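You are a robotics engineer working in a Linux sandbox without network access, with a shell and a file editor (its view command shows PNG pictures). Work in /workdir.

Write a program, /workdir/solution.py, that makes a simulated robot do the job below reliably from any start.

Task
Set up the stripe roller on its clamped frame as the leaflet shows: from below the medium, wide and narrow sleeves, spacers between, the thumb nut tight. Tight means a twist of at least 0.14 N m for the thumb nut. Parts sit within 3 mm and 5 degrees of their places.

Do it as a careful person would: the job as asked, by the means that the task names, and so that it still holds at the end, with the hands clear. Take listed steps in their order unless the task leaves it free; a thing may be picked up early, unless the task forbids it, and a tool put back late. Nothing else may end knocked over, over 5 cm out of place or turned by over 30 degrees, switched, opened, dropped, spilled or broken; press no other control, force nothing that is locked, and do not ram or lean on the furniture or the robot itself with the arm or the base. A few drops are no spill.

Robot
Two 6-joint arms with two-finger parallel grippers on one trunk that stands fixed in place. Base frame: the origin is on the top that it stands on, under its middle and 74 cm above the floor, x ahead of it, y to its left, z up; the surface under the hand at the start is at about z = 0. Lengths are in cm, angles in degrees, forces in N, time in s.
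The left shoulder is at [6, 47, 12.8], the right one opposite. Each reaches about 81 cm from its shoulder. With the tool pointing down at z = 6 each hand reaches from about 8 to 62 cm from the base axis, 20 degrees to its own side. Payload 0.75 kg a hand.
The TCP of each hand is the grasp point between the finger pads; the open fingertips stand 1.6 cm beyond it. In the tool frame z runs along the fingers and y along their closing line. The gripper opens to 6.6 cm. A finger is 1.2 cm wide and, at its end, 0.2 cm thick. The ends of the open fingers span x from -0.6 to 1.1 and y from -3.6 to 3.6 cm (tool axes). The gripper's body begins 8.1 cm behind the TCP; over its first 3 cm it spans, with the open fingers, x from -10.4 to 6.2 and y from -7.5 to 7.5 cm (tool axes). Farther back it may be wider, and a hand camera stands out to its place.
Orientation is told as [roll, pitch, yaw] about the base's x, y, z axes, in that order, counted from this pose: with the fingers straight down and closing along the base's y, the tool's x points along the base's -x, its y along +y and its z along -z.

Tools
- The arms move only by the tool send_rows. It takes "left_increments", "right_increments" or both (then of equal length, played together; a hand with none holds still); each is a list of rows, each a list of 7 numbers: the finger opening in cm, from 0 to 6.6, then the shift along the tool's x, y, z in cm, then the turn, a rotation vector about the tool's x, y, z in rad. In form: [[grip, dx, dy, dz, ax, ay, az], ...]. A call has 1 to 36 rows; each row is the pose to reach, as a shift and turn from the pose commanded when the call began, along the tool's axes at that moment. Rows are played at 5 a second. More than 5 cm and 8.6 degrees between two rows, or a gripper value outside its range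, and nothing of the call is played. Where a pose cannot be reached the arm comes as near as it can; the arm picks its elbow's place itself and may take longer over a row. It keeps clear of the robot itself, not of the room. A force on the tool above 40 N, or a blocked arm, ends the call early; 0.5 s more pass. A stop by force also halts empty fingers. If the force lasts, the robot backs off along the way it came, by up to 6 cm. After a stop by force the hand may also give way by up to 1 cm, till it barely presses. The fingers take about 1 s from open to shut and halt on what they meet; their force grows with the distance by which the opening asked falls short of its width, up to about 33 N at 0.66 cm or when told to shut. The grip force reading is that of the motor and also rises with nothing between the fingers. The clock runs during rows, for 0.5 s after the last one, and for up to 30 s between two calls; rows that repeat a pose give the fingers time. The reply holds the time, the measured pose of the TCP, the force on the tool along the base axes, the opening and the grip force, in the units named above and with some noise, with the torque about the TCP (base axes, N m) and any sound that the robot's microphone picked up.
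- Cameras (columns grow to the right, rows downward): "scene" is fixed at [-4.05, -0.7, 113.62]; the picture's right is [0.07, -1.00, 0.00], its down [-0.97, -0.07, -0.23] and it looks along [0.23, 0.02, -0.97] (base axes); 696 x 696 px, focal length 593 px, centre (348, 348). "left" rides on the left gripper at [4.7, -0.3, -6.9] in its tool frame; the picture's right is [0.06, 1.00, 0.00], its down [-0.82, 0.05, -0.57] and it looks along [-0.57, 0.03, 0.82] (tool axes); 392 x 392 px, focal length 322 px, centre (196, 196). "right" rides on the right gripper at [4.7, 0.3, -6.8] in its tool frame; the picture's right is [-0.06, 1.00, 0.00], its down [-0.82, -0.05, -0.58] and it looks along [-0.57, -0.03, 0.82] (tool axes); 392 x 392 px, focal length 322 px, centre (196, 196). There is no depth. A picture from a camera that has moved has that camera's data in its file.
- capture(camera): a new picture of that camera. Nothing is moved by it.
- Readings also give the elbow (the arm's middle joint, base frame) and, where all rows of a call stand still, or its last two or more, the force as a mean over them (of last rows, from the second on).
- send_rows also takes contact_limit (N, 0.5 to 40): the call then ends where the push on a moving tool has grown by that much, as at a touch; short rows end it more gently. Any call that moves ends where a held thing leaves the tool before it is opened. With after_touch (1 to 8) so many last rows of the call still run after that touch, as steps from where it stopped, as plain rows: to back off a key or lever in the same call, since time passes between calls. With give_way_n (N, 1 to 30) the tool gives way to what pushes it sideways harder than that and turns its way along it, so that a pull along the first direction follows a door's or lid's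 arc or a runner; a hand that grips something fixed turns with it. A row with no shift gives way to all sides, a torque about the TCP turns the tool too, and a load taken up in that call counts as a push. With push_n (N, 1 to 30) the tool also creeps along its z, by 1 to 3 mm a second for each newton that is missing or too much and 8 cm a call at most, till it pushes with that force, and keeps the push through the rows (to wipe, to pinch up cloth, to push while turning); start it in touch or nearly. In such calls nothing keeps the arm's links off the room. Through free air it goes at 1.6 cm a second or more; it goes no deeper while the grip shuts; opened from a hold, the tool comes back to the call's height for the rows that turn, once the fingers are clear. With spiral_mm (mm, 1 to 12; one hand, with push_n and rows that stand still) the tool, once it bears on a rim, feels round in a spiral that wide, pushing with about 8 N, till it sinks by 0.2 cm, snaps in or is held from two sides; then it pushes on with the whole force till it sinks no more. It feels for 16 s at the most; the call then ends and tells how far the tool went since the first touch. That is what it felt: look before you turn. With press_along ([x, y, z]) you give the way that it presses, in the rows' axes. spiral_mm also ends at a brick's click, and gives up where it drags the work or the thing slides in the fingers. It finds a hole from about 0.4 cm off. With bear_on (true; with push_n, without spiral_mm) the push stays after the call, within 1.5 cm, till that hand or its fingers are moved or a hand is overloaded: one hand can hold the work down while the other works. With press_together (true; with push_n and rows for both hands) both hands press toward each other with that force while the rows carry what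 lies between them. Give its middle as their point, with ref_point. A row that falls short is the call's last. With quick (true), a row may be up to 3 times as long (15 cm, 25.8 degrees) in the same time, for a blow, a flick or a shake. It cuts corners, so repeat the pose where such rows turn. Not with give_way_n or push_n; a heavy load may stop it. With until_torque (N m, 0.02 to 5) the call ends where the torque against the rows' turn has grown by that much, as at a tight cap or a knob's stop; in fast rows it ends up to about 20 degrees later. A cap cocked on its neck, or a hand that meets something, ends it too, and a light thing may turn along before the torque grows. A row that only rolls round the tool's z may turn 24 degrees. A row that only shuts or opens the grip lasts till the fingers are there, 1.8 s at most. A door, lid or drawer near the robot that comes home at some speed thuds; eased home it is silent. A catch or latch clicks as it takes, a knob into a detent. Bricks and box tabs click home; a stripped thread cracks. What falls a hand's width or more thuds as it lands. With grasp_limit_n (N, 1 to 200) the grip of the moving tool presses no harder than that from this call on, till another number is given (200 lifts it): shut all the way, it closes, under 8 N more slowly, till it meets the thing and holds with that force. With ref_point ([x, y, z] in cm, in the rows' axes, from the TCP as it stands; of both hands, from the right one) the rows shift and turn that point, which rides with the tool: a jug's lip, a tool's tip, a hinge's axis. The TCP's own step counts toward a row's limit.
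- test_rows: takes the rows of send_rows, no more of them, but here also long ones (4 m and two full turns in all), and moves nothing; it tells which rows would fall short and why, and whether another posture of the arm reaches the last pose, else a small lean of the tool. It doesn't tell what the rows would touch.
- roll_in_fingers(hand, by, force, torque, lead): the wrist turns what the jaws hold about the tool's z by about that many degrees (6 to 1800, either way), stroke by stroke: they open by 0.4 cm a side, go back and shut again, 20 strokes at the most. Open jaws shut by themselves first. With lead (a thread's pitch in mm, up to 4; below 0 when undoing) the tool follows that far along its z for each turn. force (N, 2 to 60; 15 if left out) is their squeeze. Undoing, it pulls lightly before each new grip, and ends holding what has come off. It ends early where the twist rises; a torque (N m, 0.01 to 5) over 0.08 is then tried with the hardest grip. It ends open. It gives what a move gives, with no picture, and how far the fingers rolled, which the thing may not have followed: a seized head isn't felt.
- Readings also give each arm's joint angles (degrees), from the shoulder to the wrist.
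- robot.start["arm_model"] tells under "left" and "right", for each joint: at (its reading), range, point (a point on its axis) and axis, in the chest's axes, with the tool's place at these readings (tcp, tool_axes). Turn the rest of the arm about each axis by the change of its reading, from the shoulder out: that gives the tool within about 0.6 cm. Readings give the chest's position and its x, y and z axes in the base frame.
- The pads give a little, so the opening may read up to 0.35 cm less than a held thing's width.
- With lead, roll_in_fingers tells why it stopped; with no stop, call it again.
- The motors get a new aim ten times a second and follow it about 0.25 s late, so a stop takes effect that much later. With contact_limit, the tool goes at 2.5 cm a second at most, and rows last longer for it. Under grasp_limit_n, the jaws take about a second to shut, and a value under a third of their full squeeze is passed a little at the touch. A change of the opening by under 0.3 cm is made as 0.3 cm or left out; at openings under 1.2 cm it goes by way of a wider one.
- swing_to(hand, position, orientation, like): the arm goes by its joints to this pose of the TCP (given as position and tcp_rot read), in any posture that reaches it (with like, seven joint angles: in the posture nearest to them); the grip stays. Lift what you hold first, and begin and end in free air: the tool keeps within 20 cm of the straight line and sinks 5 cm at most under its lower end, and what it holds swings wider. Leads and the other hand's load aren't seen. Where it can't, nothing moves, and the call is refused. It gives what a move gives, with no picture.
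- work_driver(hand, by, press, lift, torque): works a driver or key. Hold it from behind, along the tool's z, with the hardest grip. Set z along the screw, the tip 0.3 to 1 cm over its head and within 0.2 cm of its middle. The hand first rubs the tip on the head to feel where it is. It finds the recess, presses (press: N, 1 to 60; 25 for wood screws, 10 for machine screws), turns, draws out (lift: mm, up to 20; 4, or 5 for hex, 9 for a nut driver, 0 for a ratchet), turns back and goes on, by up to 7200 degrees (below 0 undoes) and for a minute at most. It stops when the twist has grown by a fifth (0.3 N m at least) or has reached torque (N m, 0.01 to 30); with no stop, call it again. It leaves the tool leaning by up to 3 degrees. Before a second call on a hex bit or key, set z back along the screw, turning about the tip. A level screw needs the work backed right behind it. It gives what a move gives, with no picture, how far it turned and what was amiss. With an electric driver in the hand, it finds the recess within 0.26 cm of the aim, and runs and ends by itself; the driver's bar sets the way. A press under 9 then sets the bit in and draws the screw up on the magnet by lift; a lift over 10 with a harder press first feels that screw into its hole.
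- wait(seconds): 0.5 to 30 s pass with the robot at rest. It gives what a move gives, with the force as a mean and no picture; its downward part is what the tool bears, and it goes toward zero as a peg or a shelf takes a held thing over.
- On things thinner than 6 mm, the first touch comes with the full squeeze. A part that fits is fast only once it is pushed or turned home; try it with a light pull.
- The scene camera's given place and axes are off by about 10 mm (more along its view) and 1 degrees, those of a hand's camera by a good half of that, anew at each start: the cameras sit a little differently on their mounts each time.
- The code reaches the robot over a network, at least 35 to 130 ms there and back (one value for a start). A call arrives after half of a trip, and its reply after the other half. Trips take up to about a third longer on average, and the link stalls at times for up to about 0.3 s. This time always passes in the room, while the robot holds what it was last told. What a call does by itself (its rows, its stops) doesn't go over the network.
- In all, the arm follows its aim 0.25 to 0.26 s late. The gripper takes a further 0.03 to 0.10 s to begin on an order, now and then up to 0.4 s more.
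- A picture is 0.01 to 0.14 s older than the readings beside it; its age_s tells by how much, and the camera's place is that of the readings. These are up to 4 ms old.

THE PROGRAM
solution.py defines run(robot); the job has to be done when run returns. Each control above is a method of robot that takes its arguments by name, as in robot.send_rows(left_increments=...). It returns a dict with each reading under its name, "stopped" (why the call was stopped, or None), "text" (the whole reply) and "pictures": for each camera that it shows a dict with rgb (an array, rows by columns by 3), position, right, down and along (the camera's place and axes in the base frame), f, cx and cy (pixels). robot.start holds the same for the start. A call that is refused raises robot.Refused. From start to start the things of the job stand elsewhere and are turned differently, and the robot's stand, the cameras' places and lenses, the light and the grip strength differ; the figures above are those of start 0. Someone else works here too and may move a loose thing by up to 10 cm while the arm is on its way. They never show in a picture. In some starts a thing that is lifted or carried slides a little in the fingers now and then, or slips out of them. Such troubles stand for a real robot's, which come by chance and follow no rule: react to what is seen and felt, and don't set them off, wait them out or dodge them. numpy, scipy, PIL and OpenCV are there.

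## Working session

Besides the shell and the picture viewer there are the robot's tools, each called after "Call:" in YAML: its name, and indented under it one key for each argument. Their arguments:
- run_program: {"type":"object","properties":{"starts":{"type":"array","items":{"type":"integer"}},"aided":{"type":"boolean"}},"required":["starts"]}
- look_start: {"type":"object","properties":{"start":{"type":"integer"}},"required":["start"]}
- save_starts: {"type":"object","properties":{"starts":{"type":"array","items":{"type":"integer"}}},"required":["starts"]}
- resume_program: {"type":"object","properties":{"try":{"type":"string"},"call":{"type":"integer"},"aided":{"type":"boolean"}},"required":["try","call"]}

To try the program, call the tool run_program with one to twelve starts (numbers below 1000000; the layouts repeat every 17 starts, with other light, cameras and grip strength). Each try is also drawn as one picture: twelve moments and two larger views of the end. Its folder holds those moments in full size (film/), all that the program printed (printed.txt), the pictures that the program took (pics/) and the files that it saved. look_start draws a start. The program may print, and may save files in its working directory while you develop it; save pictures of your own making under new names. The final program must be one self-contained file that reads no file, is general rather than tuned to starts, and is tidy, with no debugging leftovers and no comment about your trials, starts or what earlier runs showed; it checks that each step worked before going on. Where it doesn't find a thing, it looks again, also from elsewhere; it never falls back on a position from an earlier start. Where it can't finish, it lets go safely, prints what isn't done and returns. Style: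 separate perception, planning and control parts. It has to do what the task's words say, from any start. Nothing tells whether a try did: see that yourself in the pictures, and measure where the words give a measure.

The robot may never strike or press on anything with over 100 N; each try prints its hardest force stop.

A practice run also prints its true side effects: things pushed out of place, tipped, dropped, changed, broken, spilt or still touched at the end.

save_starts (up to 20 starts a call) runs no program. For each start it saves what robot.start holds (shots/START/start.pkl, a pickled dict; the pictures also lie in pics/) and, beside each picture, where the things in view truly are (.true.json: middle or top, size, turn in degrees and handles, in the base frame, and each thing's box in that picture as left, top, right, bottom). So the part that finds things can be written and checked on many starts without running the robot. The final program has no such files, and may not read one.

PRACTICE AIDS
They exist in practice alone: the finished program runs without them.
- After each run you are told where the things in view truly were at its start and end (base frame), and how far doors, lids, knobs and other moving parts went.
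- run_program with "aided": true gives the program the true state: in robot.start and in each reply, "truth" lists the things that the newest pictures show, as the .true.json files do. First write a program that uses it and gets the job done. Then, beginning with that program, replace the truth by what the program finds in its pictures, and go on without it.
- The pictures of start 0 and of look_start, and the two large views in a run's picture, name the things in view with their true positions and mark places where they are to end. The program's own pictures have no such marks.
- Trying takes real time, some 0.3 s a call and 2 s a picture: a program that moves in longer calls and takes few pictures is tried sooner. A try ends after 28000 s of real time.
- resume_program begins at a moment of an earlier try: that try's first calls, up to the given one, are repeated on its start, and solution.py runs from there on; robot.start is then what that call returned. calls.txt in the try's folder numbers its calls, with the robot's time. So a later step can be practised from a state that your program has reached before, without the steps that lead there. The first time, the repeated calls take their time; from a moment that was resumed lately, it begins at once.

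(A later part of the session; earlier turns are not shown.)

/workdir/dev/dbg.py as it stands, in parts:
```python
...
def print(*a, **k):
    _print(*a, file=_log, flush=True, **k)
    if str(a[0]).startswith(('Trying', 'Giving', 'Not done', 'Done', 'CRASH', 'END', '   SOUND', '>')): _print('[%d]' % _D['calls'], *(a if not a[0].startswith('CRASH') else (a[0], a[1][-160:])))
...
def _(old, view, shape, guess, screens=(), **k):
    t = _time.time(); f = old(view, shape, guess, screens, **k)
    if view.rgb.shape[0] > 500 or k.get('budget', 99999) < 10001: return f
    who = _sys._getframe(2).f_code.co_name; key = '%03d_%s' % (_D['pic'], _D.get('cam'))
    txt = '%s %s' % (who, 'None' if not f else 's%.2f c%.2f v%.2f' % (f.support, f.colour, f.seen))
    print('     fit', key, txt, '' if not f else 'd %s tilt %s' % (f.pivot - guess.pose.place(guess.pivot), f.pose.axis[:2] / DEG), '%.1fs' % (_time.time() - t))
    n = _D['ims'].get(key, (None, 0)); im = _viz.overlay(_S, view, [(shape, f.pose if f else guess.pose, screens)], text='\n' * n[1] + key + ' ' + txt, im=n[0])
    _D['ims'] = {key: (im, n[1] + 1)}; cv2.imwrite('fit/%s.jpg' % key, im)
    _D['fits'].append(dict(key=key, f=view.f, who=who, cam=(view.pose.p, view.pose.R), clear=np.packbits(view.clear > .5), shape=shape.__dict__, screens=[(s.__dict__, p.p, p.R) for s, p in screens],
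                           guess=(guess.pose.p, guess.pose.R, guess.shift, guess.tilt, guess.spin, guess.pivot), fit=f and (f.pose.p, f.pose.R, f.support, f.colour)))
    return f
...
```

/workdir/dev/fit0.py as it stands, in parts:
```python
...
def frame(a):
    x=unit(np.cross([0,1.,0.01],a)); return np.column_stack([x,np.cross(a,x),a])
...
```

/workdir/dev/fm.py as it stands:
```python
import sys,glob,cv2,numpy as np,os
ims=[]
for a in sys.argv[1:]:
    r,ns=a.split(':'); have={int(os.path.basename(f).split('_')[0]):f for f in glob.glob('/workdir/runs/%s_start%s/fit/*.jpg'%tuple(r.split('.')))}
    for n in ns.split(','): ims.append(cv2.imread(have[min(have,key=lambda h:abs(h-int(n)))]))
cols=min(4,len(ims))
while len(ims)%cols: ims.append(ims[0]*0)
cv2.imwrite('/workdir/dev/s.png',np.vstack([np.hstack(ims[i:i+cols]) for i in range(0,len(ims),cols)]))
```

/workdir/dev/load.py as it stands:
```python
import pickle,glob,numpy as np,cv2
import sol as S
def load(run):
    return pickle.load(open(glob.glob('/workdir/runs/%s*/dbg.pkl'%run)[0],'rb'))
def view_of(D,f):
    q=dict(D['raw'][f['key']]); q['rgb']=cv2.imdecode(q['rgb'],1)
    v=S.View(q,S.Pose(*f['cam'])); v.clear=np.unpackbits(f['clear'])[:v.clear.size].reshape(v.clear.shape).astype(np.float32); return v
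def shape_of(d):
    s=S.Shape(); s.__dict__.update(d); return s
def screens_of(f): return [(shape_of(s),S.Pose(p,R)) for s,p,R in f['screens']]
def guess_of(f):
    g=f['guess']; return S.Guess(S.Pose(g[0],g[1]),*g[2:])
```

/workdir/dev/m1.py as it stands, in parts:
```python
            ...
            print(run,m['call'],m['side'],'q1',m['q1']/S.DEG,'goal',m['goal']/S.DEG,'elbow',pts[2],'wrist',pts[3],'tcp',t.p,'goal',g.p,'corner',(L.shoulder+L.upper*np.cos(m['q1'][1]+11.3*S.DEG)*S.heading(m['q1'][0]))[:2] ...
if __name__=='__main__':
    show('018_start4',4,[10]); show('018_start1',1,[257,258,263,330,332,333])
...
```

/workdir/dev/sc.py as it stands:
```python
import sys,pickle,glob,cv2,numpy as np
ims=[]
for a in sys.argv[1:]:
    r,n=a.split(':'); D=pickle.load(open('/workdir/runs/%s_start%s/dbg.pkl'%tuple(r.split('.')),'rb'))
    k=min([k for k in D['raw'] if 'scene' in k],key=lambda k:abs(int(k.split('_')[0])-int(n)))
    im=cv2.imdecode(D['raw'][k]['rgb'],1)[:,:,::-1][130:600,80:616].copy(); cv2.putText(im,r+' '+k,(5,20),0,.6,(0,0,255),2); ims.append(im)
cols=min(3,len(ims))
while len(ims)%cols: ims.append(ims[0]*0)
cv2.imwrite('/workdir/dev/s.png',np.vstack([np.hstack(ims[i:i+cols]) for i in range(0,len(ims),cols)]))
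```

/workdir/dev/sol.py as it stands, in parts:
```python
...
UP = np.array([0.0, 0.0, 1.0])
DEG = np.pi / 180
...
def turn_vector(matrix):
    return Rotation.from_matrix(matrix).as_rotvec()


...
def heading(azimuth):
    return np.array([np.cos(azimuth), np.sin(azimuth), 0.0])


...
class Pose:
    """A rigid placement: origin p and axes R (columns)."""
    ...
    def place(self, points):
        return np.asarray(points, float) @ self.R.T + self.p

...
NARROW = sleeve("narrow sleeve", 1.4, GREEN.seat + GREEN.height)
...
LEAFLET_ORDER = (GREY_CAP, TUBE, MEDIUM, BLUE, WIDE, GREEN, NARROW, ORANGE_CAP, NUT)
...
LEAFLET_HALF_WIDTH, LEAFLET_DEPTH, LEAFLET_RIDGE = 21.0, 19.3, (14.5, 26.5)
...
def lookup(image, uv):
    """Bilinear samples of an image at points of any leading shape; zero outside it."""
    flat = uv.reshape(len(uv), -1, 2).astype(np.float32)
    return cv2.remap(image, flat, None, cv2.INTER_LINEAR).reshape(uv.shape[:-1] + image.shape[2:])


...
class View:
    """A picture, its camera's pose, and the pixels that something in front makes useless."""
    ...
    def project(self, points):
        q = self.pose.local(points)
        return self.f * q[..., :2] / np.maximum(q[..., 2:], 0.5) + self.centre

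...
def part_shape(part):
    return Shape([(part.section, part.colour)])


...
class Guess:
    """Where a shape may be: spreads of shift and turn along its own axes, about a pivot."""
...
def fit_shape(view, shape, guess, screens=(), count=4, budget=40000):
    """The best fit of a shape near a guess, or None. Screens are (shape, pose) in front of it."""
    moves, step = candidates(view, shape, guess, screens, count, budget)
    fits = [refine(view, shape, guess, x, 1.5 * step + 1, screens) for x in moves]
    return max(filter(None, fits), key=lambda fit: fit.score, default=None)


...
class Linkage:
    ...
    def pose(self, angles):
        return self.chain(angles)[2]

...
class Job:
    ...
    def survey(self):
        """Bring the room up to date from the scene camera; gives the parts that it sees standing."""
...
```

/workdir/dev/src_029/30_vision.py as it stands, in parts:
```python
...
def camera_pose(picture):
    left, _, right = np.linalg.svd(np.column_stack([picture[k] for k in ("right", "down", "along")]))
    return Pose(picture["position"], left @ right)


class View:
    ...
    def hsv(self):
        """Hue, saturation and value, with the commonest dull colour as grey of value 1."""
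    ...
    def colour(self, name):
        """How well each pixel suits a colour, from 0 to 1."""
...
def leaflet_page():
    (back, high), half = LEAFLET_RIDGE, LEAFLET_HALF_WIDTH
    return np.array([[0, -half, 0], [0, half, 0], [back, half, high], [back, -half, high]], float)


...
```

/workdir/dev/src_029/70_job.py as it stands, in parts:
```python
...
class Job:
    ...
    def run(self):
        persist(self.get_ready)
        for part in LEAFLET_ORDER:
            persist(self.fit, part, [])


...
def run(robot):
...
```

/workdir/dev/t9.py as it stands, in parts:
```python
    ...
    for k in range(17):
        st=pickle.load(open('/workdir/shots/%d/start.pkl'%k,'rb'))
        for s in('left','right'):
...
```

View /workdir/dev/s.png

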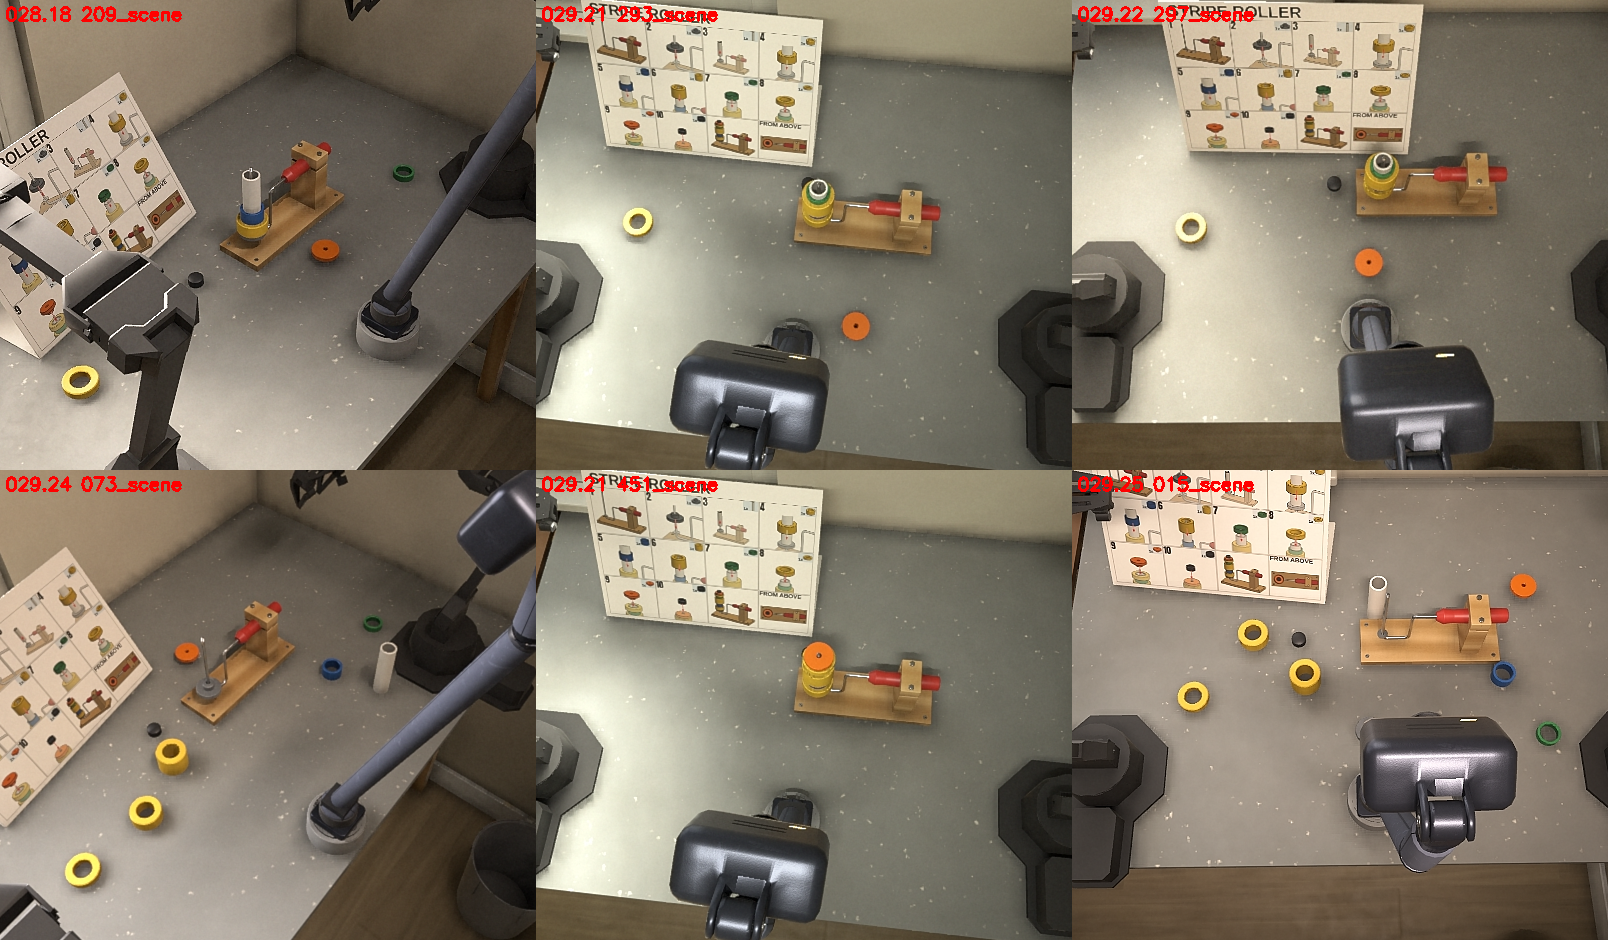

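```bash
cd /workdir/dev; python3 fm.py 029.22:304,306,308,310 029.25:17,23 029.25:460,466 029.26:58 029.27:67 029.23:120,34; grep "find_stray" ../runs/029_start22/log.txt | sed -n 2,8p | cut -c1-150; grep -B3 "not on its seat" ../runs/029_start2[367]/log.txt | cut -c18-220; cat > r3.py <<'EOF'
from load import *
from sol import *
np.set_printoptions(precision=2,suppress=True,linewidth=200)
for run,key,p in(('029_start22','297_scene',(18.7,32.4)),('029_start21','293_scene',(21.7,32.4))):
    D=load(run+'/../'+run); q=dict(D['raw'][key]); q['rgb']=cv2.imdecode(q['rgb'],1); v=View(q)
    fit=fit_shape(v,part_shape(NARROW),Guess(Pose((*p,0)),(1.5,1.5,.2),1*DEG)); print(fit.support,fit.colour)
    uv=v.project(fit.pose.place([2.15*heading(a)+1.4*UP for a in range(5)])); print(lookup(v.rgb,uv).round(),lookup(v.hsv,uv))
EOF
python3 r3.py
```

```text
     fit 304_right find_stray None  2.1s [([18.7, 32.4, 0.7], 0)]
     fit 306_right find_stray None  1.1s [([18.7, 32.4, 0.7], 0)]
     fit 309_left find_stray None  0.5s [([18.7, 32.4, 0.7], 0)]
     fit 311_left find_stray None  1.9s [([18.7, 32.4, 0.7], 0)]
     fit 314_right find_stray None  1.1s [([18.7, 32.4, 0.7], 0)]
     fit 316_right find_stray None  1.2s [([18.7, 32.4, 0.7], 0)]
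     fit 318_right find_stray None  1.2s [([18.7, 32.4, 0.7], 0)]
23/log.txt-== clear_hand call 118 sim 214 real 211
23/log.txt-   grip[119] left 4.98 -> 5.0 0.0
23/log.txt-     mv[120] l n4 _ err [-0.14 -0.02  0.11] [-0.3 -0.2 -0.6] lead [0.15 0.3  0.73] F [ 1.7 -2.5  0.3] w 5.00
23/log.txt:Trying again: the grey end cap is not on its seat

26/log.txt-== clear_hand call 56 sim 82 real 101
26/log.txt-   grip[57] left 5.05 -> 5.04 0.1
26/log.txt-     mv[58] l n4 _ err [-0.09 -0.17 -0.01] [-0.2 -0.2 -0.5] lead [-0.13  0.07  0.79] F [ 2.  -1.8 -0.1] w 5.04
26/log.txt:Trying again: the grey end cap is not on its seat

27/log.txt-== clear_hand call 65 sim 93 real 102
27/log.txt-   grip[66] left 5.04 -> 5.03 0.0
27/log.txt-     mv[67] l n4 _ err [-0.05 -0.    0.01] [-0.3 -0.2 -0.4] lead [-0.13  0.05  1.05] F [ 1.6 -1.7 -0.8] w 5.03
27/log.txt:Trying again: the grey end cap is not on its seat
0.8087203315403276 0.15945245325565338
[[253. 251. 195.]
 [253. 253. 214.]
 [253. 251. 211.]
 [254. 253. 216.]
 [254. 252. 199.]] [[ 88.94   0.11   1.77]
 [151.98   0.06   1.79]
 [135.24   0.05   1.78]
 [160.24   0.05   1.78]
 [ 94.53   0.09   1.78]]
0.9185943301088737 0.308335542678833
[[255. 255. 150.]
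 [255. 255. 185.]
 [255. 255. 184.]
 [254. 254. 197.]
 [255. 255. 166.]] [[63.2   0.32  1.87]
 [66.05  0.17  1.87]
 [65.74  0.18  1.87]
 [67.53  0.12  1.86]
 [63.96  0.26  1.87]]
```

View /workdir/dev/s.png

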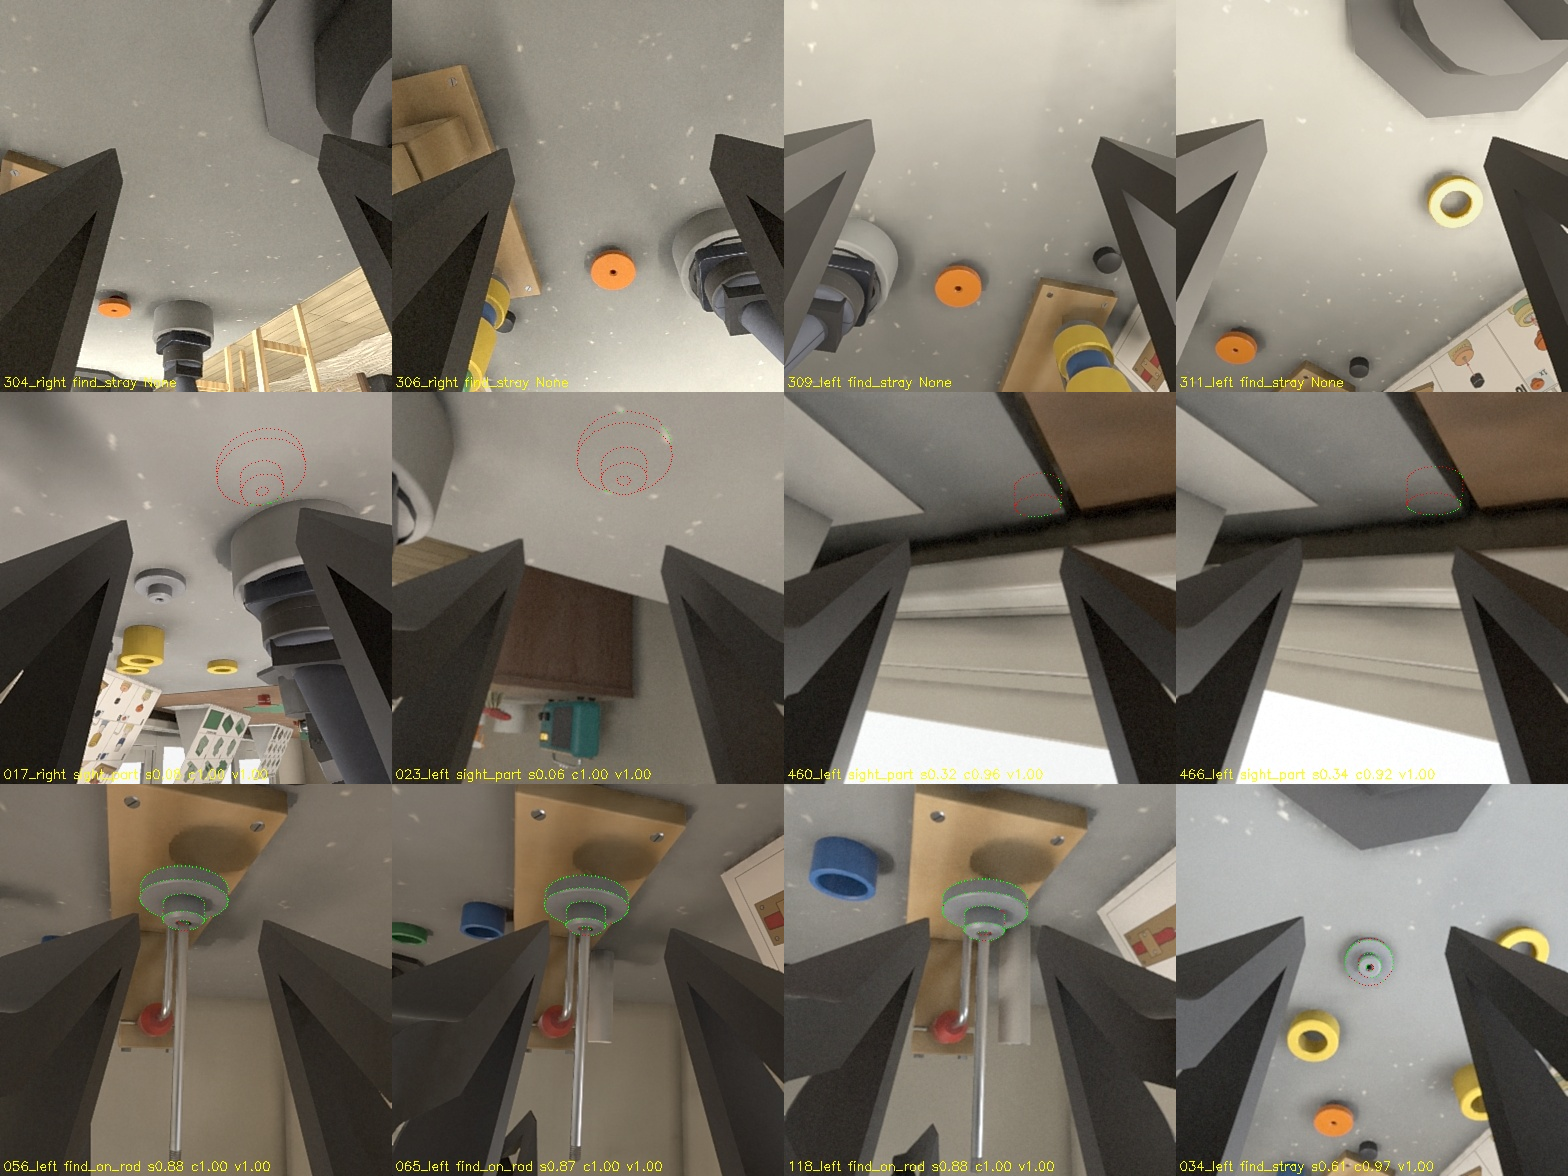

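Call:
save_starts:
  starts: [17,18,19,20,21,22,23,24,25,26,27,28,29,30,31,32,33,34,35,36]

```text
shots/17: start.pkl, pics/000_scene.true.json, pics/000_right.true.json, pics/000_left.true.json
shots/18: start.pkl, pics/000_scene.true.json, pics/000_right.true.json, pics/000_left.true.json
shots/19: start.pkl, pics/000_scene.true.json, pics/000_right.true.json, pics/000_left.true.json
shots/20: start.pkl, pics/000_scene.true.json, pics/000_right.true.json, pics/000_left.true.json
shots/21: start.pkl, pics/000_scene.true.json, pics/000_right.true.json, pics/000_left.true.json
shots/22: start.pkl, pics/000_scene.true.json, pics/000_right.true.json, pics/000_left.true.json
shots/23: start.pkl, pics/000_scene.true.json, pics/000_right.true.json, pics/000_left.true.json
shots/24: start.pkl, pics/000_scene.true.json, pics/000_right.true.json, pics/000_left.true.json
shots/25: start.pkl, pics/000_scene.true.json, pics/000_right.true.json, pics/000_left.true.json
shots/26: start.pkl, pics/000_scene.true.json, pics/000_right.true.json, pics/000_left.true.json
shots/27: start.pkl, pics/000_scene.true.json, pics/000_right.true.json, pics/000_left.true.json
shots/28: start.pkl, pics/000_scene.true.json, pics/000_right.true.json, pics/000_left.true.json
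shots/29: start.pkl, pics/000_scene.true.json, pics/000_right.true.json, pics/000_left.true.json
shots/30: start.pkl, pics/000_scene.true.json, pics/000_right.true.json, pics/000_left.true.json
shots/31: start.pkl, pics/000_scene.true.json, pics/000_right.true.json, pics/000_left.true.json
shots/32: start.pkl, pics/000_scene.true.json, pics/000_right.true.json, pics/000_left.true.json
shots/33: start.pkl, pics/000_scene.true.json, pics/000_right.true.json, pics/000_left.true.json
shots/34: start.pkl, pics/000_scene.true.json, pics/000_right.true.json, pics/000_left.true.json
shots/35: start.pkl, pics/000_scene.true.json, pics/000_right.true.json, pics/000_left.true.json
shots/36: start.pkl, pics/000_scene.true.json, pics/000_right.true.json, pics/000_left.true.json
```

```bash
cd /workdir/dev; grep -h "^SEAT grey" ../runs/02[89]*/log.txt | cut -c1-60 | tr '\n' ';'; echo; grep "room " ../runs/029_start25/log.txt | cut -c1-260 | sed -n '1,4p;14,18p'
```

```text
SEAT grey end cap [-0.16 -0.17  0.23] [([30.5, -2.0, 5.3], 0;SEAT grey end cap [-0.01  0.28  0.27] [([30.5, -2.0, 5.3], 0;SEAT grey end cap [-0.1   0.39  0.31] [([35.5, -2.0, 5.3], 0;SEAT grey end cap [-0.06  0.46  0.35] [([30.5, -2.0, 5.3], 0;SEAT grey end cap [-0.22 -0.17  0.23] [([25.5, -2.0, 5.3], 0;SEAT grey end cap [-0.01  0.44  0.33] [([25.5, -2.0, 5.3], 0;SEAT grey end cap None [([16.9, 28.4, 1.1], 0)];SEAT grey end cap None [([16.9, 28.4, 1.1], 0)];SEAT grey end cap [-0.14  0.66  0.64] [([35.5, -2.0, 5.3], 0;SEAT grey end cap [-0.14  0.21  0.4 ] [([35.5, -2.0, 5.3], 0;SEAT grey end cap [-0.07 -0.15  0.21] [([35.5, -2.0, 5.3], 0;SEAT grey end cap [0.02 0.33 0.28] [([35.6, -7.0, 5.3], 0)];SEAT grey end cap None [([13.0, 0.8, 1.1], 0)];SEAT grey end cap None [([13.0, 0.8, 1.1], 0)];SEAT grey end cap [-0.05  0.22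  0.25] [([30.5, -2.0, 5.3], 0;SEAT grey end cap [-0.24  0.81  0.72] [([35.5, -2.0, 5.3], 0;SEAT grey end cap [-0.28  0.47  0.63] [([35.5, -2.0, 5.3], 0;SEAT grey end cap [-0.13 -0.12  0.3 ] [([35.5, -2.0, 5.3], 0;SEAT grey end cap [-0.11  0.83  0.76] [([35.5, -7.0, 5.3], 0;SEAT grey end cap [-0.16  0.25  0.42] [([35.5, -7.0, 5.3], 0;SEAT grey end cap [-0.11 -0.18  0.32] [([35.5, -7.0, 5.3], 0;SEAT grey end cap [-0.2  -0.14  0.23] [([25.5, -2.0, 5.3], 0;
   room [32.34 -1.13 -0.35] {'medium': [33.5, 23.1], 'wide': [24.5, 13.1], 'narrow': [21.3, 33.6], 'orange': [43.6, -29.0], 'blue': [25.2, -23.4], 'green': [13.8, -30.5], 'core': [38.5, -0.1], 'thumb': [32.9, 14.5], 'grey': [4.3, -9.1]}
   room [32.33 -1.13 -0.34] {'medium': [33.5, 23.1], 'wide': [24.5, 13.1], 'narrow': [21.3, 33.6], 'orange': [43.6, -29.0], 'blue': [25.2, -23.4], 'green': [13.8, -30.5], 'core': [38.4, -0.1], 'thumb': [32.9, 14.5], 'grey': [4.2, -9.1]}
   room [30.69 -1.66  0.  ] {'medium': [32.0, 22.6], 'wide': [22.9, 12.6], 'narrow': [19.8, 33.2], 'orange': [42.2, -29.7], 'blue': [23.7, -24.0], 'green': [12.2, -31.1], 'core': [37.0, -0.6], 'thumb': [31.4, 14.0], 'grey': [1.7, -11.2]}
   room [30.69 -1.66  0.  ] {'medium': [32.0, 22.6], 'wide': [22.9, 12.6], 'narrow': [19.8, 33.2], 'orange': [42.2, -29.7], 'blue': [23.7, -24.0], 'green': [12.2, -31.1], 'core': [37.0, -0.6], 'thumb': [31.4, 14.0], 'grey': [2.8, -12.6]}
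   room [30.69 -1.66  0.  ] {'thumb': [31.4, 14.0]}
   room [30.69 -1.66  0.  ] {'thumb': [59.2, 56.6]}
   room [30.69 -1.66  0.  ] {'thumb': [60.0, 56.0]}
   room [30.69 -1.66  0.  ] {'thumb': [60.1, 56.1]}
   room [30.69 -1.66  0.  ] {'thumb': [59.7, 55.9]}
```

Call:
save_starts:
  starts: [37,38,39,40,41,42,43,44,45,46,47,48,49,50,51,52,53,54,55,56]

```text
shots/37: start.pkl, pics/000_scene.true.json, pics/000_right.true.json, pics/000_left.true.json
shots/38: start.pkl, pics/000_scene.true.json, pics/000_right.true.json, pics/000_left.true.json
shots/39: start.pkl, pics/000_scene.true.json, pics/000_right.true.json, pics/000_left.true.json
shots/40: start.pkl, pics/000_scene.true.json, pics/000_right.true.json, pics/000_left.true.json
shots/41: start.pkl, pics/000_scene.true.json, pics/000_right.true.json, pics/000_left.true.json
shots/42: start.pkl, pics/000_scene.true.json, pics/000_right.true.json, pics/000_left.true.json
shots/43: start.pkl, pics/000_scene.true.json, pics/000_right.true.json, pics/000_left.true.json
shots/44: start.pkl, pics/000_scene.true.json, pics/000_right.true.json, pics/000_left.true.json
shots/45: start.pkl, pics/000_scene.true.json, pics/000_right.true.json, pics/000_left.true.json
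shots/46: start.pkl, pics/000_scene.true.json, pics/000_right.true.json, pics/000_left.true.json
shots/47: start.pkl, pics/000_scene.true.json, pics/000_right.true.json, pics/000_left.true.json
shots/48: start.pkl, pics/000_scene.true.json, pics/000_right.true.json, pics/000_left.true.json
shots/49: start.pkl, pics/000_scene.true.json, pics/000_right.true.json, pics/000_left.true.json
shots/50: start.pkl, pics/000_scene.true.json, pics/000_right.true.json, pics/000_left.true.json
shots/51: start.pkl, pics/000_scene.true.json, pics/000_right.true.json, pics/000_left.true.json
shots/52: start.pkl, pics/000_scene.true.json, pics/000_right.true.json, pics/000_left.true.json
shots/53: start.pkl, pics/000_scene.true.json, pics/000_right.true.json, pics/000_left.true.json
shots/54: start.pkl, pics/000_scene.true.json, pics/000_right.true.json, pics/000_left.true.json
shots/55: start.pkl, pics/000_scene.true.json, pics/000_right.true.json, pics/000_left.true.json
shots/56: start.pkl, pics/000_scene.true.json, pics/000_right.true.json, pics/000_left.true.json
```

Call:
save_starts:
  starts: [57,58,59,60,61,62,63,64,65,66,67,68,69,70,71,72,73,74,75,76]

```text
shots/57: start.pkl, pics/000_scene.true.json, pics/000_right.true.json, pics/000_left.true.json
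shots/58: start.pkl, pics/000_scene.true.json, pics/000_right.true.json, pics/000_left.true.json
shots/59: start.pkl, pics/000_scene.true.json, pics/000_right.true.json, pics/000_left.true.json
shots/60: start.pkl, pics/000_scene.true.json, pics/000_right.true.json, pics/000_left.true.json
shots/61: start.pkl, pics/000_scene.true.json, pics/000_right.true.json, pics/000_left.true.json
shots/62: start.pkl, pics/000_scene.true.json, pics/000_right.true.json, pics/000_left.true.json
shots/63: start.pkl, pics/000_scene.true.json, pics/000_right.true.json, pics/000_left.true.json
shots/64: start.pkl, pics/000_scene.true.json, pics/000_right.true.json, pics/000_left.true.json
shots/65: start.pkl, pics/000_scene.true.json, pics/000_right.true.json, pics/000_left.true.json
shots/66: start.pkl, pics/000_scene.true.json, pics/000_right.true.json, pics/000_left.true.json
shots/67: start.pkl, pics/000_scene.true.json, pics/000_right.true.json, pics/000_left.true.json
shots/68: start.pkl, pics/000_scene.true.json, pics/000_right.true.json, pics/000_left.true.json
shots/69: start.pkl, pics/000_scene.true.json, pics/000_right.true.json, pics/000_left.true.json
shots/70: start.pkl, pics/000_scene.true.json, pics/000_right.true.json, pics/000_left.true.json
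shots/71: start.pkl, pics/000_scene.true.json, pics/000_right.true.json, pics/000_left.true.json
shots/72: start.pkl, pics/000_scene.true.json, pics/000_right.true.json, pics/000_left.true.json
shots/73: start.pkl, pics/000_scene.true.json, pics/000_right.true.json, pics/000_left.true.json
shots/74: start.pkl, pics/000_scene.true.json, pics/000_right.true.json, pics/000_left.true.json
shots/75: start.pkl, pics/000_scene.true.json, pics/000_right.true.json, pics/000_left.true.json
shots/76: start.pkl, pics/000_scene.true.json, pics/000_right.true.json, pics/000_left.true.json
```

Call:
save_starts:
  starts: [77,78,79,80,81,82,83,84,85,86,87,88,89,90,91,92,93,94,95,96]

```text
shots/77: start.pkl, pics/000_scene.true.json, pics/000_right.true.json, pics/000_left.true.json
shots/78: start.pkl, pics/000_scene.true.json, pics/000_right.true.json, pics/000_left.true.json
shots/79: start.pkl, pics/000_scene.true.json, pics/000_right.true.json, pics/000_left.true.json
shots/80: start.pkl, pics/000_scene.true.json, pics/000_right.true.json, pics/000_left.true.json
shots/81: start.pkl, pics/000_scene.true.json, pics/000_right.true.json, pics/000_left.true.json
shots/82: start.pkl, pics/000_scene.true.json, pics/000_right.true.json, pics/000_left.true.json
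shots/83: start.pkl, pics/000_scene.true.json, pics/000_right.true.json, pics/000_left.true.json
shots/84: start.pkl, pics/000_scene.true.json, pics/000_right.true.json, pics/000_left.true.json
shots/85: start.pkl, pics/000_scene.true.json, pics/000_right.true.json, pics/000_left.true.json
shots/86: start.pkl, pics/000_scene.true.json, pics/000_right.true.json, pics/000_left.true.json
shots/87: start.pkl, pics/000_scene.true.json, pics/000_right.true.json, pics/000_left.true.json
shots/88: start.pkl, pics/000_scene.true.json, pics/000_right.true.json, pics/000_left.true.json
shots/89: start.pkl, pics/000_scene.true.json, pics/000_right.true.json, pics/000_left.true.json
shots/90: start.pkl, pics/000_scene.true.json, pics/000_right.true.json, pics/000_left.true.json
shots/91: start.pkl, pics/000_scene.true.json, pics/000_right.true.json, pics/000_left.true.json
shots/92: start.pkl, pics/000_scene.true.json, pics/000_right.true.json, pics/000_left.true.json
shots/93: start.pkl, pics/000_scene.true.json, pics/000_right.true.json, pics/000_left.true.json
shots/94: start.pkl, pics/000_scene.true.json, pics/000_right.true.json, pics/000_left.true.json
shots/95: start.pkl, pics/000_scene.true.json, pics/000_right.true.json, pics/000_left.true.json
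shots/96: start.pkl, pics/000_scene.true.json, pics/000_right.true.json, pics/000_left.true.json
```

```bash
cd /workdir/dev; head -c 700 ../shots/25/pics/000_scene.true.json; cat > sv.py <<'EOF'
import pickle,json,sys,time
from sol import *
import sol as S
np.set_printoptions(precision=1,suppress=True,linewidth=200)
class R:
    def __init__(s,st): s.start=st
    def capture(s,camera): return s.start
def truths(k):
    out={}
    for kk in range(k%17,97,17):
        for c in('scene','left','right'):
            T=json.load(open('/workdir/shots/%d/pics/000_%s.true.json'%(kk,c))); T=T['things'] if isinstance(T,dict) else T
            for t in T: out.setdefault(t['name'],t)
    return out
if __name__=='__main__':
  for k in eval(sys.argv[1]):
    st=pickle.load(open('/workdir/shots/%d/start.pkl'%k,'rb')); job=Job(R(st)); T=truths(k); fits={}
    old=S.find_parts
    def fp(*a,**kw): r=old(*a,**kw); fits.update(r); return r
    S.find_parts=fp; job.survey(); S.find_parts=old
    tr={p:np.array([t['centre'][:2] for n,t in T.items() if all(w in n for w in p.name.split())][0]) for p in LEAFLET_ORDER}
    err={p:job.room.loose[p].p[:2]-tr[p] for p in job.room.loose}; med=np.median(list(err.values()),0)
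    bad=[('FALSE',p.name,job.room.loose[p].p[:2],tr[p],'s%.2f c%.2f v%.2f'%(fits[p].support,fits[p].colour,fits[p].seen)) for p in err if np.linalg.norm(err[p]-med)>2]+[('miss',p.name,tr[p]) for p in LEAFLET_ORDER if p not in err]
    if not job.room.frame: bad.append('NOFRAME')
    if not job.room.leaflet: bad.append('NOLEAF')
    elif 'leaflet' in T:
        e=job.room.leaflet.place([LEAFLET_DEPTH/2,0,0])[:2]-np.array(T['leaflet']['centre'][:2])-med
        if np.linalg.norm(e)>3: bad.append(('LEAFOFF',e))
    if job.room.frame:
        e=job.room.frame.p[:2]-med; e=np.array([min(e[0]-np.array([25.5,30.5,35.5]),key=abs),min(e[1]-np.array([-2,-7]),key=abs)])
        if np.linalg.norm(e)>1.2 or abs(turn_vector(job.room.frame.R)[2])>6*DEG: bad.append(('FRAMEOFF',e))
    if bad: print(k,*[str(b).replace('array','') for b in bad])
    pickle.dump({p.name:(f.support,f.colour,f.seen,np.linalg.norm(err[p]-med)) for p,f in fits.items()},open('/tmp/sv%d.pkl'%k,'wb'))
EOF
time (python3 sv.py "range(0,48)" > a.txt & python3 sv.py "range(48,97)" > b.txt; wait); cat a.txt b.txt
```

```text
{"time_s": 0.0, "things": [{"name": "grey end cap", "centre": [13.0, 0.8, 1.1], "size": [4.9, 4.9, 2.1], "yaw": 101.0, "tilt": 0, "foot_top_z": [0.0, 2.1], "box": [363, 377, 382, 401]}, {"name": "orange end cap", "centre": [41.8, -30.0, 1.1], "size": [4.9, 4.9, 2.1], "yaw": -53.0, "tilt": 0, "foot_top_z": [0.0, 2.1], "box": [518, 234, 545, 258]}, {"name": "core tube", "centre": [36.6, -1.0, 6.0], "size": [3.0, 3.0, 12.0], "yaw": 70.0, "tilt": 0, "foot_top_z": [0.0, 12.0], "box": [375, 236, 395, 279]}, {"name": "medium roller sleeve", "centre": [31.9, 22.3, 1.3], "size": [5.5, 5.5, 2.5], "yaw": -77.0, "tilt": 0, "foot_top_z": [0.0, 2.5], "box": [246, 279, 277, 311]}, {"name": "blue spacer", "2 ('miss',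 'green spacer', ([ 39.3, -41.4]))
6 ('miss', 'narrow sleeve', ([29.1, 37.8])) ('LEAFOFF', ([ 6.6, 10. ]))
13 ('LEAFOFF', ([-3.1, -2. ]))
16 ('miss', 'narrow sleeve', ([24.2, 34.6]))
18 ('miss', 'wide sleeve', ([31.9, 22.2])) ('LEAFOFF', ([  7.6, -15.1]))
19 ('miss', 'narrow sleeve', ([36.3, 42.2])) ('LEAFOFF', ([-7.2,  1.7]))
21 ('miss', 'narrow sleeve', ([21.7, 32.4]))
22 ('miss', 'narrow sleeve', ([18.7, 32.4]))
23 ('miss', 'core tube', ([ 42. , -14.8]))
24 ('miss', 'core tube', ([ 10.9, -31.6]))
25 ('FALSE', 'grey end cap', ([  4.4, -10.5]), ([13. ,  0.8]), 's0.50 c1.00 v1.00')
28 ('LEAFOFF', ([-4.4, -2.4]))
29 ('FALSE', 'narrow sleeve', ([15.7, 20.1]), ([22.8, 32.9]), 's0.84 c0.93 v1.00') ('miss', 'medium sleeve', ([15.4, 19.5]))
31 ('FALSE', 'narrow sleeve', ([19.3, 17.2]), ([23. , 27.2]), 's0.88 c0.64 v1.00') ('miss', 'medium sleeve', ([19.7, 17.9]))
32 ('FALSE', 'narrow sleeve', ([28.9, 17.1]), ([30.3, 26.4]), 's0.51 c0.98 v1.00') ('miss', 'thumb nut', ([37.1, -4. ])) ('LEAFOFF', ([ 1.6, -9.7]))
33 ('FALSE', 'grey end cap', ([ -9.2, -10.1]), ([21.3,  5.5]), 's0.53 c0.99 v1.00')
35 ('miss', 'medium sleeve', ([15.3, 21.2])) ('LEAFOFF', ([  3.8, -16.2]))
36 ('LEAFOFF', ([16.4, 12.1]))
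37 ('FALSE', 'narrow sleeve', ([15.3, 11. ]), ([17.5, 23.3]), 's0.54 c1.00 v1.00') ('miss', 'grey end cap', ([27.5,  7. ])) ('miss', 'thumb nut', ([28.1, 13.9]))
40 ('miss', 'narrow sleeve', ([29.1, 37.8])) ('LEAFOFF', ([ 7.6, 10.7]))
41 ('miss', 'narrow sleeve', ([27.6, 32.4]))
46 ('miss', 'narrow sleeve', ([22.8, 32.9]))
50 ('FALSE', 'narrow sleeve', ([32.9, 20.7]), ([24.2, 34.6]), 's0.43 c0.94 v1.00')
57 ('miss', 'narrow sleeve', ([29.1, 37.8])) ('LEAFOFF', ([6.9, 9.9]))
59 ('LEAFOFF', ([-7.5, -1.1]))
60 ('FALSE', 'narrow sleeve', ([40.6, 18.2]), ([20.4, 31.5]), 's0.53 c0.89 v1.00') ('LEAFOFF', ([ 0.3, -6.8]))
67 ('miss', 'narrow sleeve', ([24.2, 34.6]))
76 ('miss', 'narrow sleeve', ([19.7, 32.8])) ('LEAFOFF', ([24. , 18.2]))
79 ('miss', 'narrow sleeve', ([29.3, 33.4])) ('LEAFOFF', ([-5.8, -0.7]))
80 ('FALSE', 'narrow sleeve', ([39.3, 26.2]), ([22.8, 32.9]), 's0.57 c0.94 v1.00')
84 ('miss', 'narrow sleeve', ([24.2, 34.6]))
87 ('LEAFOFF', ([14.9, 10.2]))
91 ('FALSE', 'narrow sleeve', ([16.4, 20.2]), ([29.1, 37.8]), 's0.85 c0.85 v1.00') ('miss', 'medium sleeve', ([16.7, 17.7])) ('LEAFOFF', ([ 6.1, 10.5]))
94 ('miss', 'narrow sleeve', ([20.4, 31.5])) ('LEAFOFF', ([ 5., -1.]))
real	2m11.874s
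user	4m12.798s
sys	0m3.630s
```

```bash
cd /workdir/dev; cat > sw.py <<'EOF'
import sys,pickle,cv2,numpy as np
from sv import *
ims=[]
for k in eval(sys.argv[1]):
    st=pickle.load(open('/workdir/shots/%d/start.pkl'%k,'rb')); job=Job(R(st)); job.survey(); q=st['pictures']['scene']; v=View(q)
    im=np.ascontiguousarray(np.asarray(q['rgb'])[:,:,::-1])
    if job.room.leaflet: cv2.polylines(im,[v.project(job.room.leaflet.place(leaflet_page())).astype(np.int32)],True,(0,0,255),2)
    for p,pose in job.room.loose.items(): cv2.putText(im,p.name[:3],tuple((v.project(pose.p)+[10,-10]).astype(int).tolist()),0,.6,(255,0,255),2)
    cv2.putText(im,'%d %s'%(k,np.round(q['position'])),(5,30),0,1,(0,0,255),2); ims.append(cv2.resize(im,(400,400),interpolation=cv2.INTER_AREA))
while len(ims)%4: ims.append(ims[0]*0)
cv2.imwrite('s.png',np.vstack([np.hstack(ims[i:i+4]) for i in range(0,len(ims),4)]))
EOF
python3 sw.py "[6,18,19,29,32,35,36,37,59,76,87,91]"; python3 - <<'EOF'
import pickle,numpy as np
for k in range(97):
    q=pickle.load(open('/workdir/shots/%d/start.pkl'%k,'rb'))['pictures']['scene']; print(k,np.round(q['position']).astype(int),end='; ')
EOF
```

```text
0 [ -4  -1 114]; 1 [ -8   7 112]; 2 [-23   4 147]; 3 [-12 -15 107]; 4 [ -6  35 108]; 5 [-17   5 108]; 6 [-17  23 140]; 7 [ -4   4 116]; 8 [-15  23 113]; 9 [-12  21 147]; 10 [ -2 -12 112]; 11 [-20  19 110]; 12 [  1   3 112]; 13 [  2 -32 113]; 14 [ -4   5 111]; 15 [-25   8 143]; 16 [-10 -11 110]; 17 [-17  11 107]; 18 [-43  81 104]; 19 [-12  -1 114]; 20 [-13   8 109]; 21 [-15  -4 110]; 22 [-11   6 113]; 23 [ -4   1 111]; 24 [-23  45  96]; 25 [-21   7 112]; 26 [ -8 -11 112]; 27 [ -3  12 113]; 28 [-22 -15 111]; 29 [-17   9 144]; 30 [ -2  16 118]; 31 [ -5  -4 113]; 32 [-4 60 93]; 33 [-19  13 147]; 34 [ -3   5 114]; 35 [-11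  64  85]; 36 [ -6   5 116]; 37 [-22  92  91]; 38 [ -7  19 112]; 39 [-12  14 111]; 40 [-18  18 140]; 41 [  4 -16 117]; 42 [-12  10 115]; 43 [-11  52  97]; 44 [ -1  11 113]; 45 [-48 -39  83]; 46 [ -1  -3 112]; 47 [-11  12 117]; 48 [ -5   9 112]; 49 [-11  52  96]; 50 [-23  44  95]; 51 [-17  -4 108]; 52 [-11  18 109]; 53 [-11  -9 114]; 54 [ -5  34 107]; 55 [-15  -1 110]; 56 [-19  15 108]; 57 [-17  27 139]; 58 [-12 -17 113]; 59 [-19   4 113]; 60 [-33  67 121]; 61 [-14  11 109]; 62 [-13  33 110]; 63 [ -1  -1 113]; 64 [  2   3 120]; 65 [ -2  -8 111]; 66 [-11  29 107]; 67 [-18  18 147]; 68 [ -9  -6 111]; 69 [ -8   1 112]; 70 [-30  15 144]; 71 [-29 -30  93]; 72 [-11  15 112]; 73 [-23 -39  90]; 74 [-25  48  90]; 75 [ -5 -13 115]; 76 [ -8  14 116]; 77 [-28   2 143]; 78 [ -2  -3 113]; 79 [-15   8 113]; 80 [ -9  -1 110]; 81 [-12  22 115]; 82 [ -2   5 112]; 83 [-26 -40  90]; 84 [ -4  17 114]; 85 [-17  11 145]; 86 [-21   9 109]; 87 [ -3  19 115]; 88 [-11  22 108]; 89 [ -8 -11 108]; 90 [-34 -40  82]; 91 [  1  13 110]; 92 [  0  -8 117]; 93 [-33 -40  91]; 94 [ -7   2 113]; 95 [ -2  17 112]; 96 [-11  22 112]; 
```

View /workdir/dev/s.png

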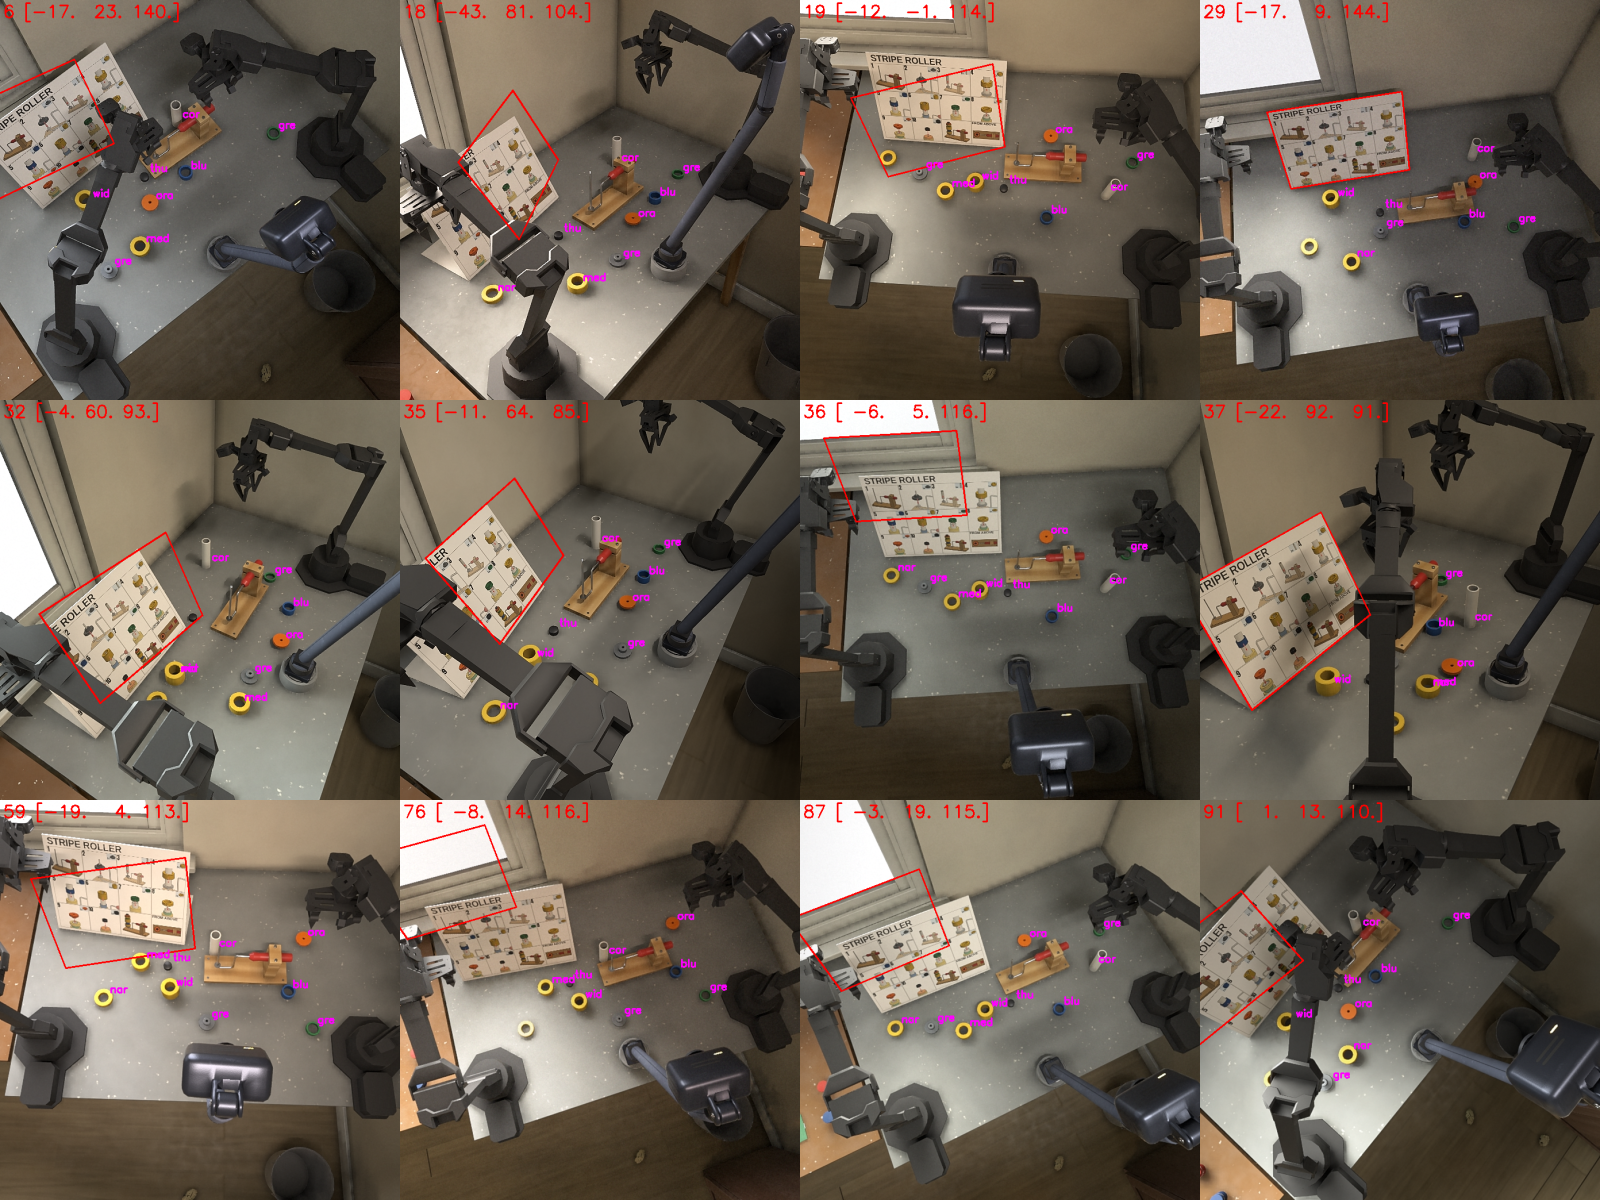

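```bash
cd /workdir/dev
cat > st.py <<'EOF'
import pickle,glob,numpy as np
A={}
for f in glob.glob('/tmp/sv*.pkl'):
    for n,v in pickle.load(open(f,'rb')).items(): A.setdefault(n,[]).append(v)
for n,v in A.items():
    v=np.array(v); g=v[v[:,3]<2]; print('%-15s'%n,len(g),'support',np.percentile(g[:,0],[0,3,10,50]).round(2),'colour',np.percentile(g[:,1],[0,3,10,50]).round(2),'err',np.percentile(g[:,3],[50,100]).round(1))
EOF
python3 st.py; python3 - <<'EOF'
import json
for k in range(17):
    from sv import truths
    t=truths(k)['leaflet']; print(t['centre'][:2],t['yaw'],end='; ')
print(t)
EOF
cat > lf.py <<'EOF'
from sv import *
ims=[]
for k in [19,36,59,76,87,35]:
    st=pickle.load(open('/workdir/shots/%d/start.pkl'%k,'rb')); v=View(st['pictures']['scene'])
    ims.append(np.vstack([cv2.resize(np.clip(x*255,0,255).astype('u1'),(260,260),interpolation=cv2.INTER_AREA) for x in (v.colour('print'),v.hsv[...,2]/3,v.hsv[...,1]*2)]))
cv2.imwrite('s.png',np.hstack(ims))
EOF
python3 lf.py
```

```text
wide sleeve     96 support [0.58 0.66 0.87 0.93] colour [0.58 0.68 0.83 0.93] err [0.2 0.7]
narrow sleeve   75 support [0.75 0.78 0.79 0.87] colour [0.42 0.55 0.67 0.91] err [0.4 1.1]
orange end cap  97 support [0.81 0.85 0.87 0.91] colour [0.55 0.82 0.85 0.93] err [0.2 1.1]
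blue spacer     97 support [0.76 0.8  0.84 0.9 ] colour [0.93 0.95 0.95 0.98] err [0.2 0.9]
green spacer    96 support [0.66 0.72 0.77 0.87] colour [0.61 0.85 0.93 0.96] err [0.4 1.4]
core tube       95 support [0.67 0.81 0.83 0.89] colour [0.38 0.44 0.52 0.63] err [0.3 1.5]
thumb nut       95 support [0.8  0.84 0.88 0.94] colour [0.66 0.67 0.83 0.95] err [0.1 0.5]
grey end cap    94 support [0.5  0.54 0.57 0.66] colour [0.95 0.96 0.97 1.  ] err [0.2 1.4]
medium sleeve   93 support [0.59 0.81 0.84 0.89] colour [0.46 0.63 0.78 0.93] err [0.2 0.8]
[51.8, 21.4] -85.0; [51.8, 19.6] -82.0; [52.8, 23.6] -91.0; [53.2, 12.7] -97.0; [46.9, 21.1] -90.0; [43.3, 12.9] -91.0; [55.1, 13.7] -85.0; [57.1, 16.6] -81.0; [50.9, 28.5] -97.0; [60.0, 20.5] -86.0; Traceback (most recent call last):
  File "<stdin>", line 4, in <module>
KeyError: 'leaflet'
```

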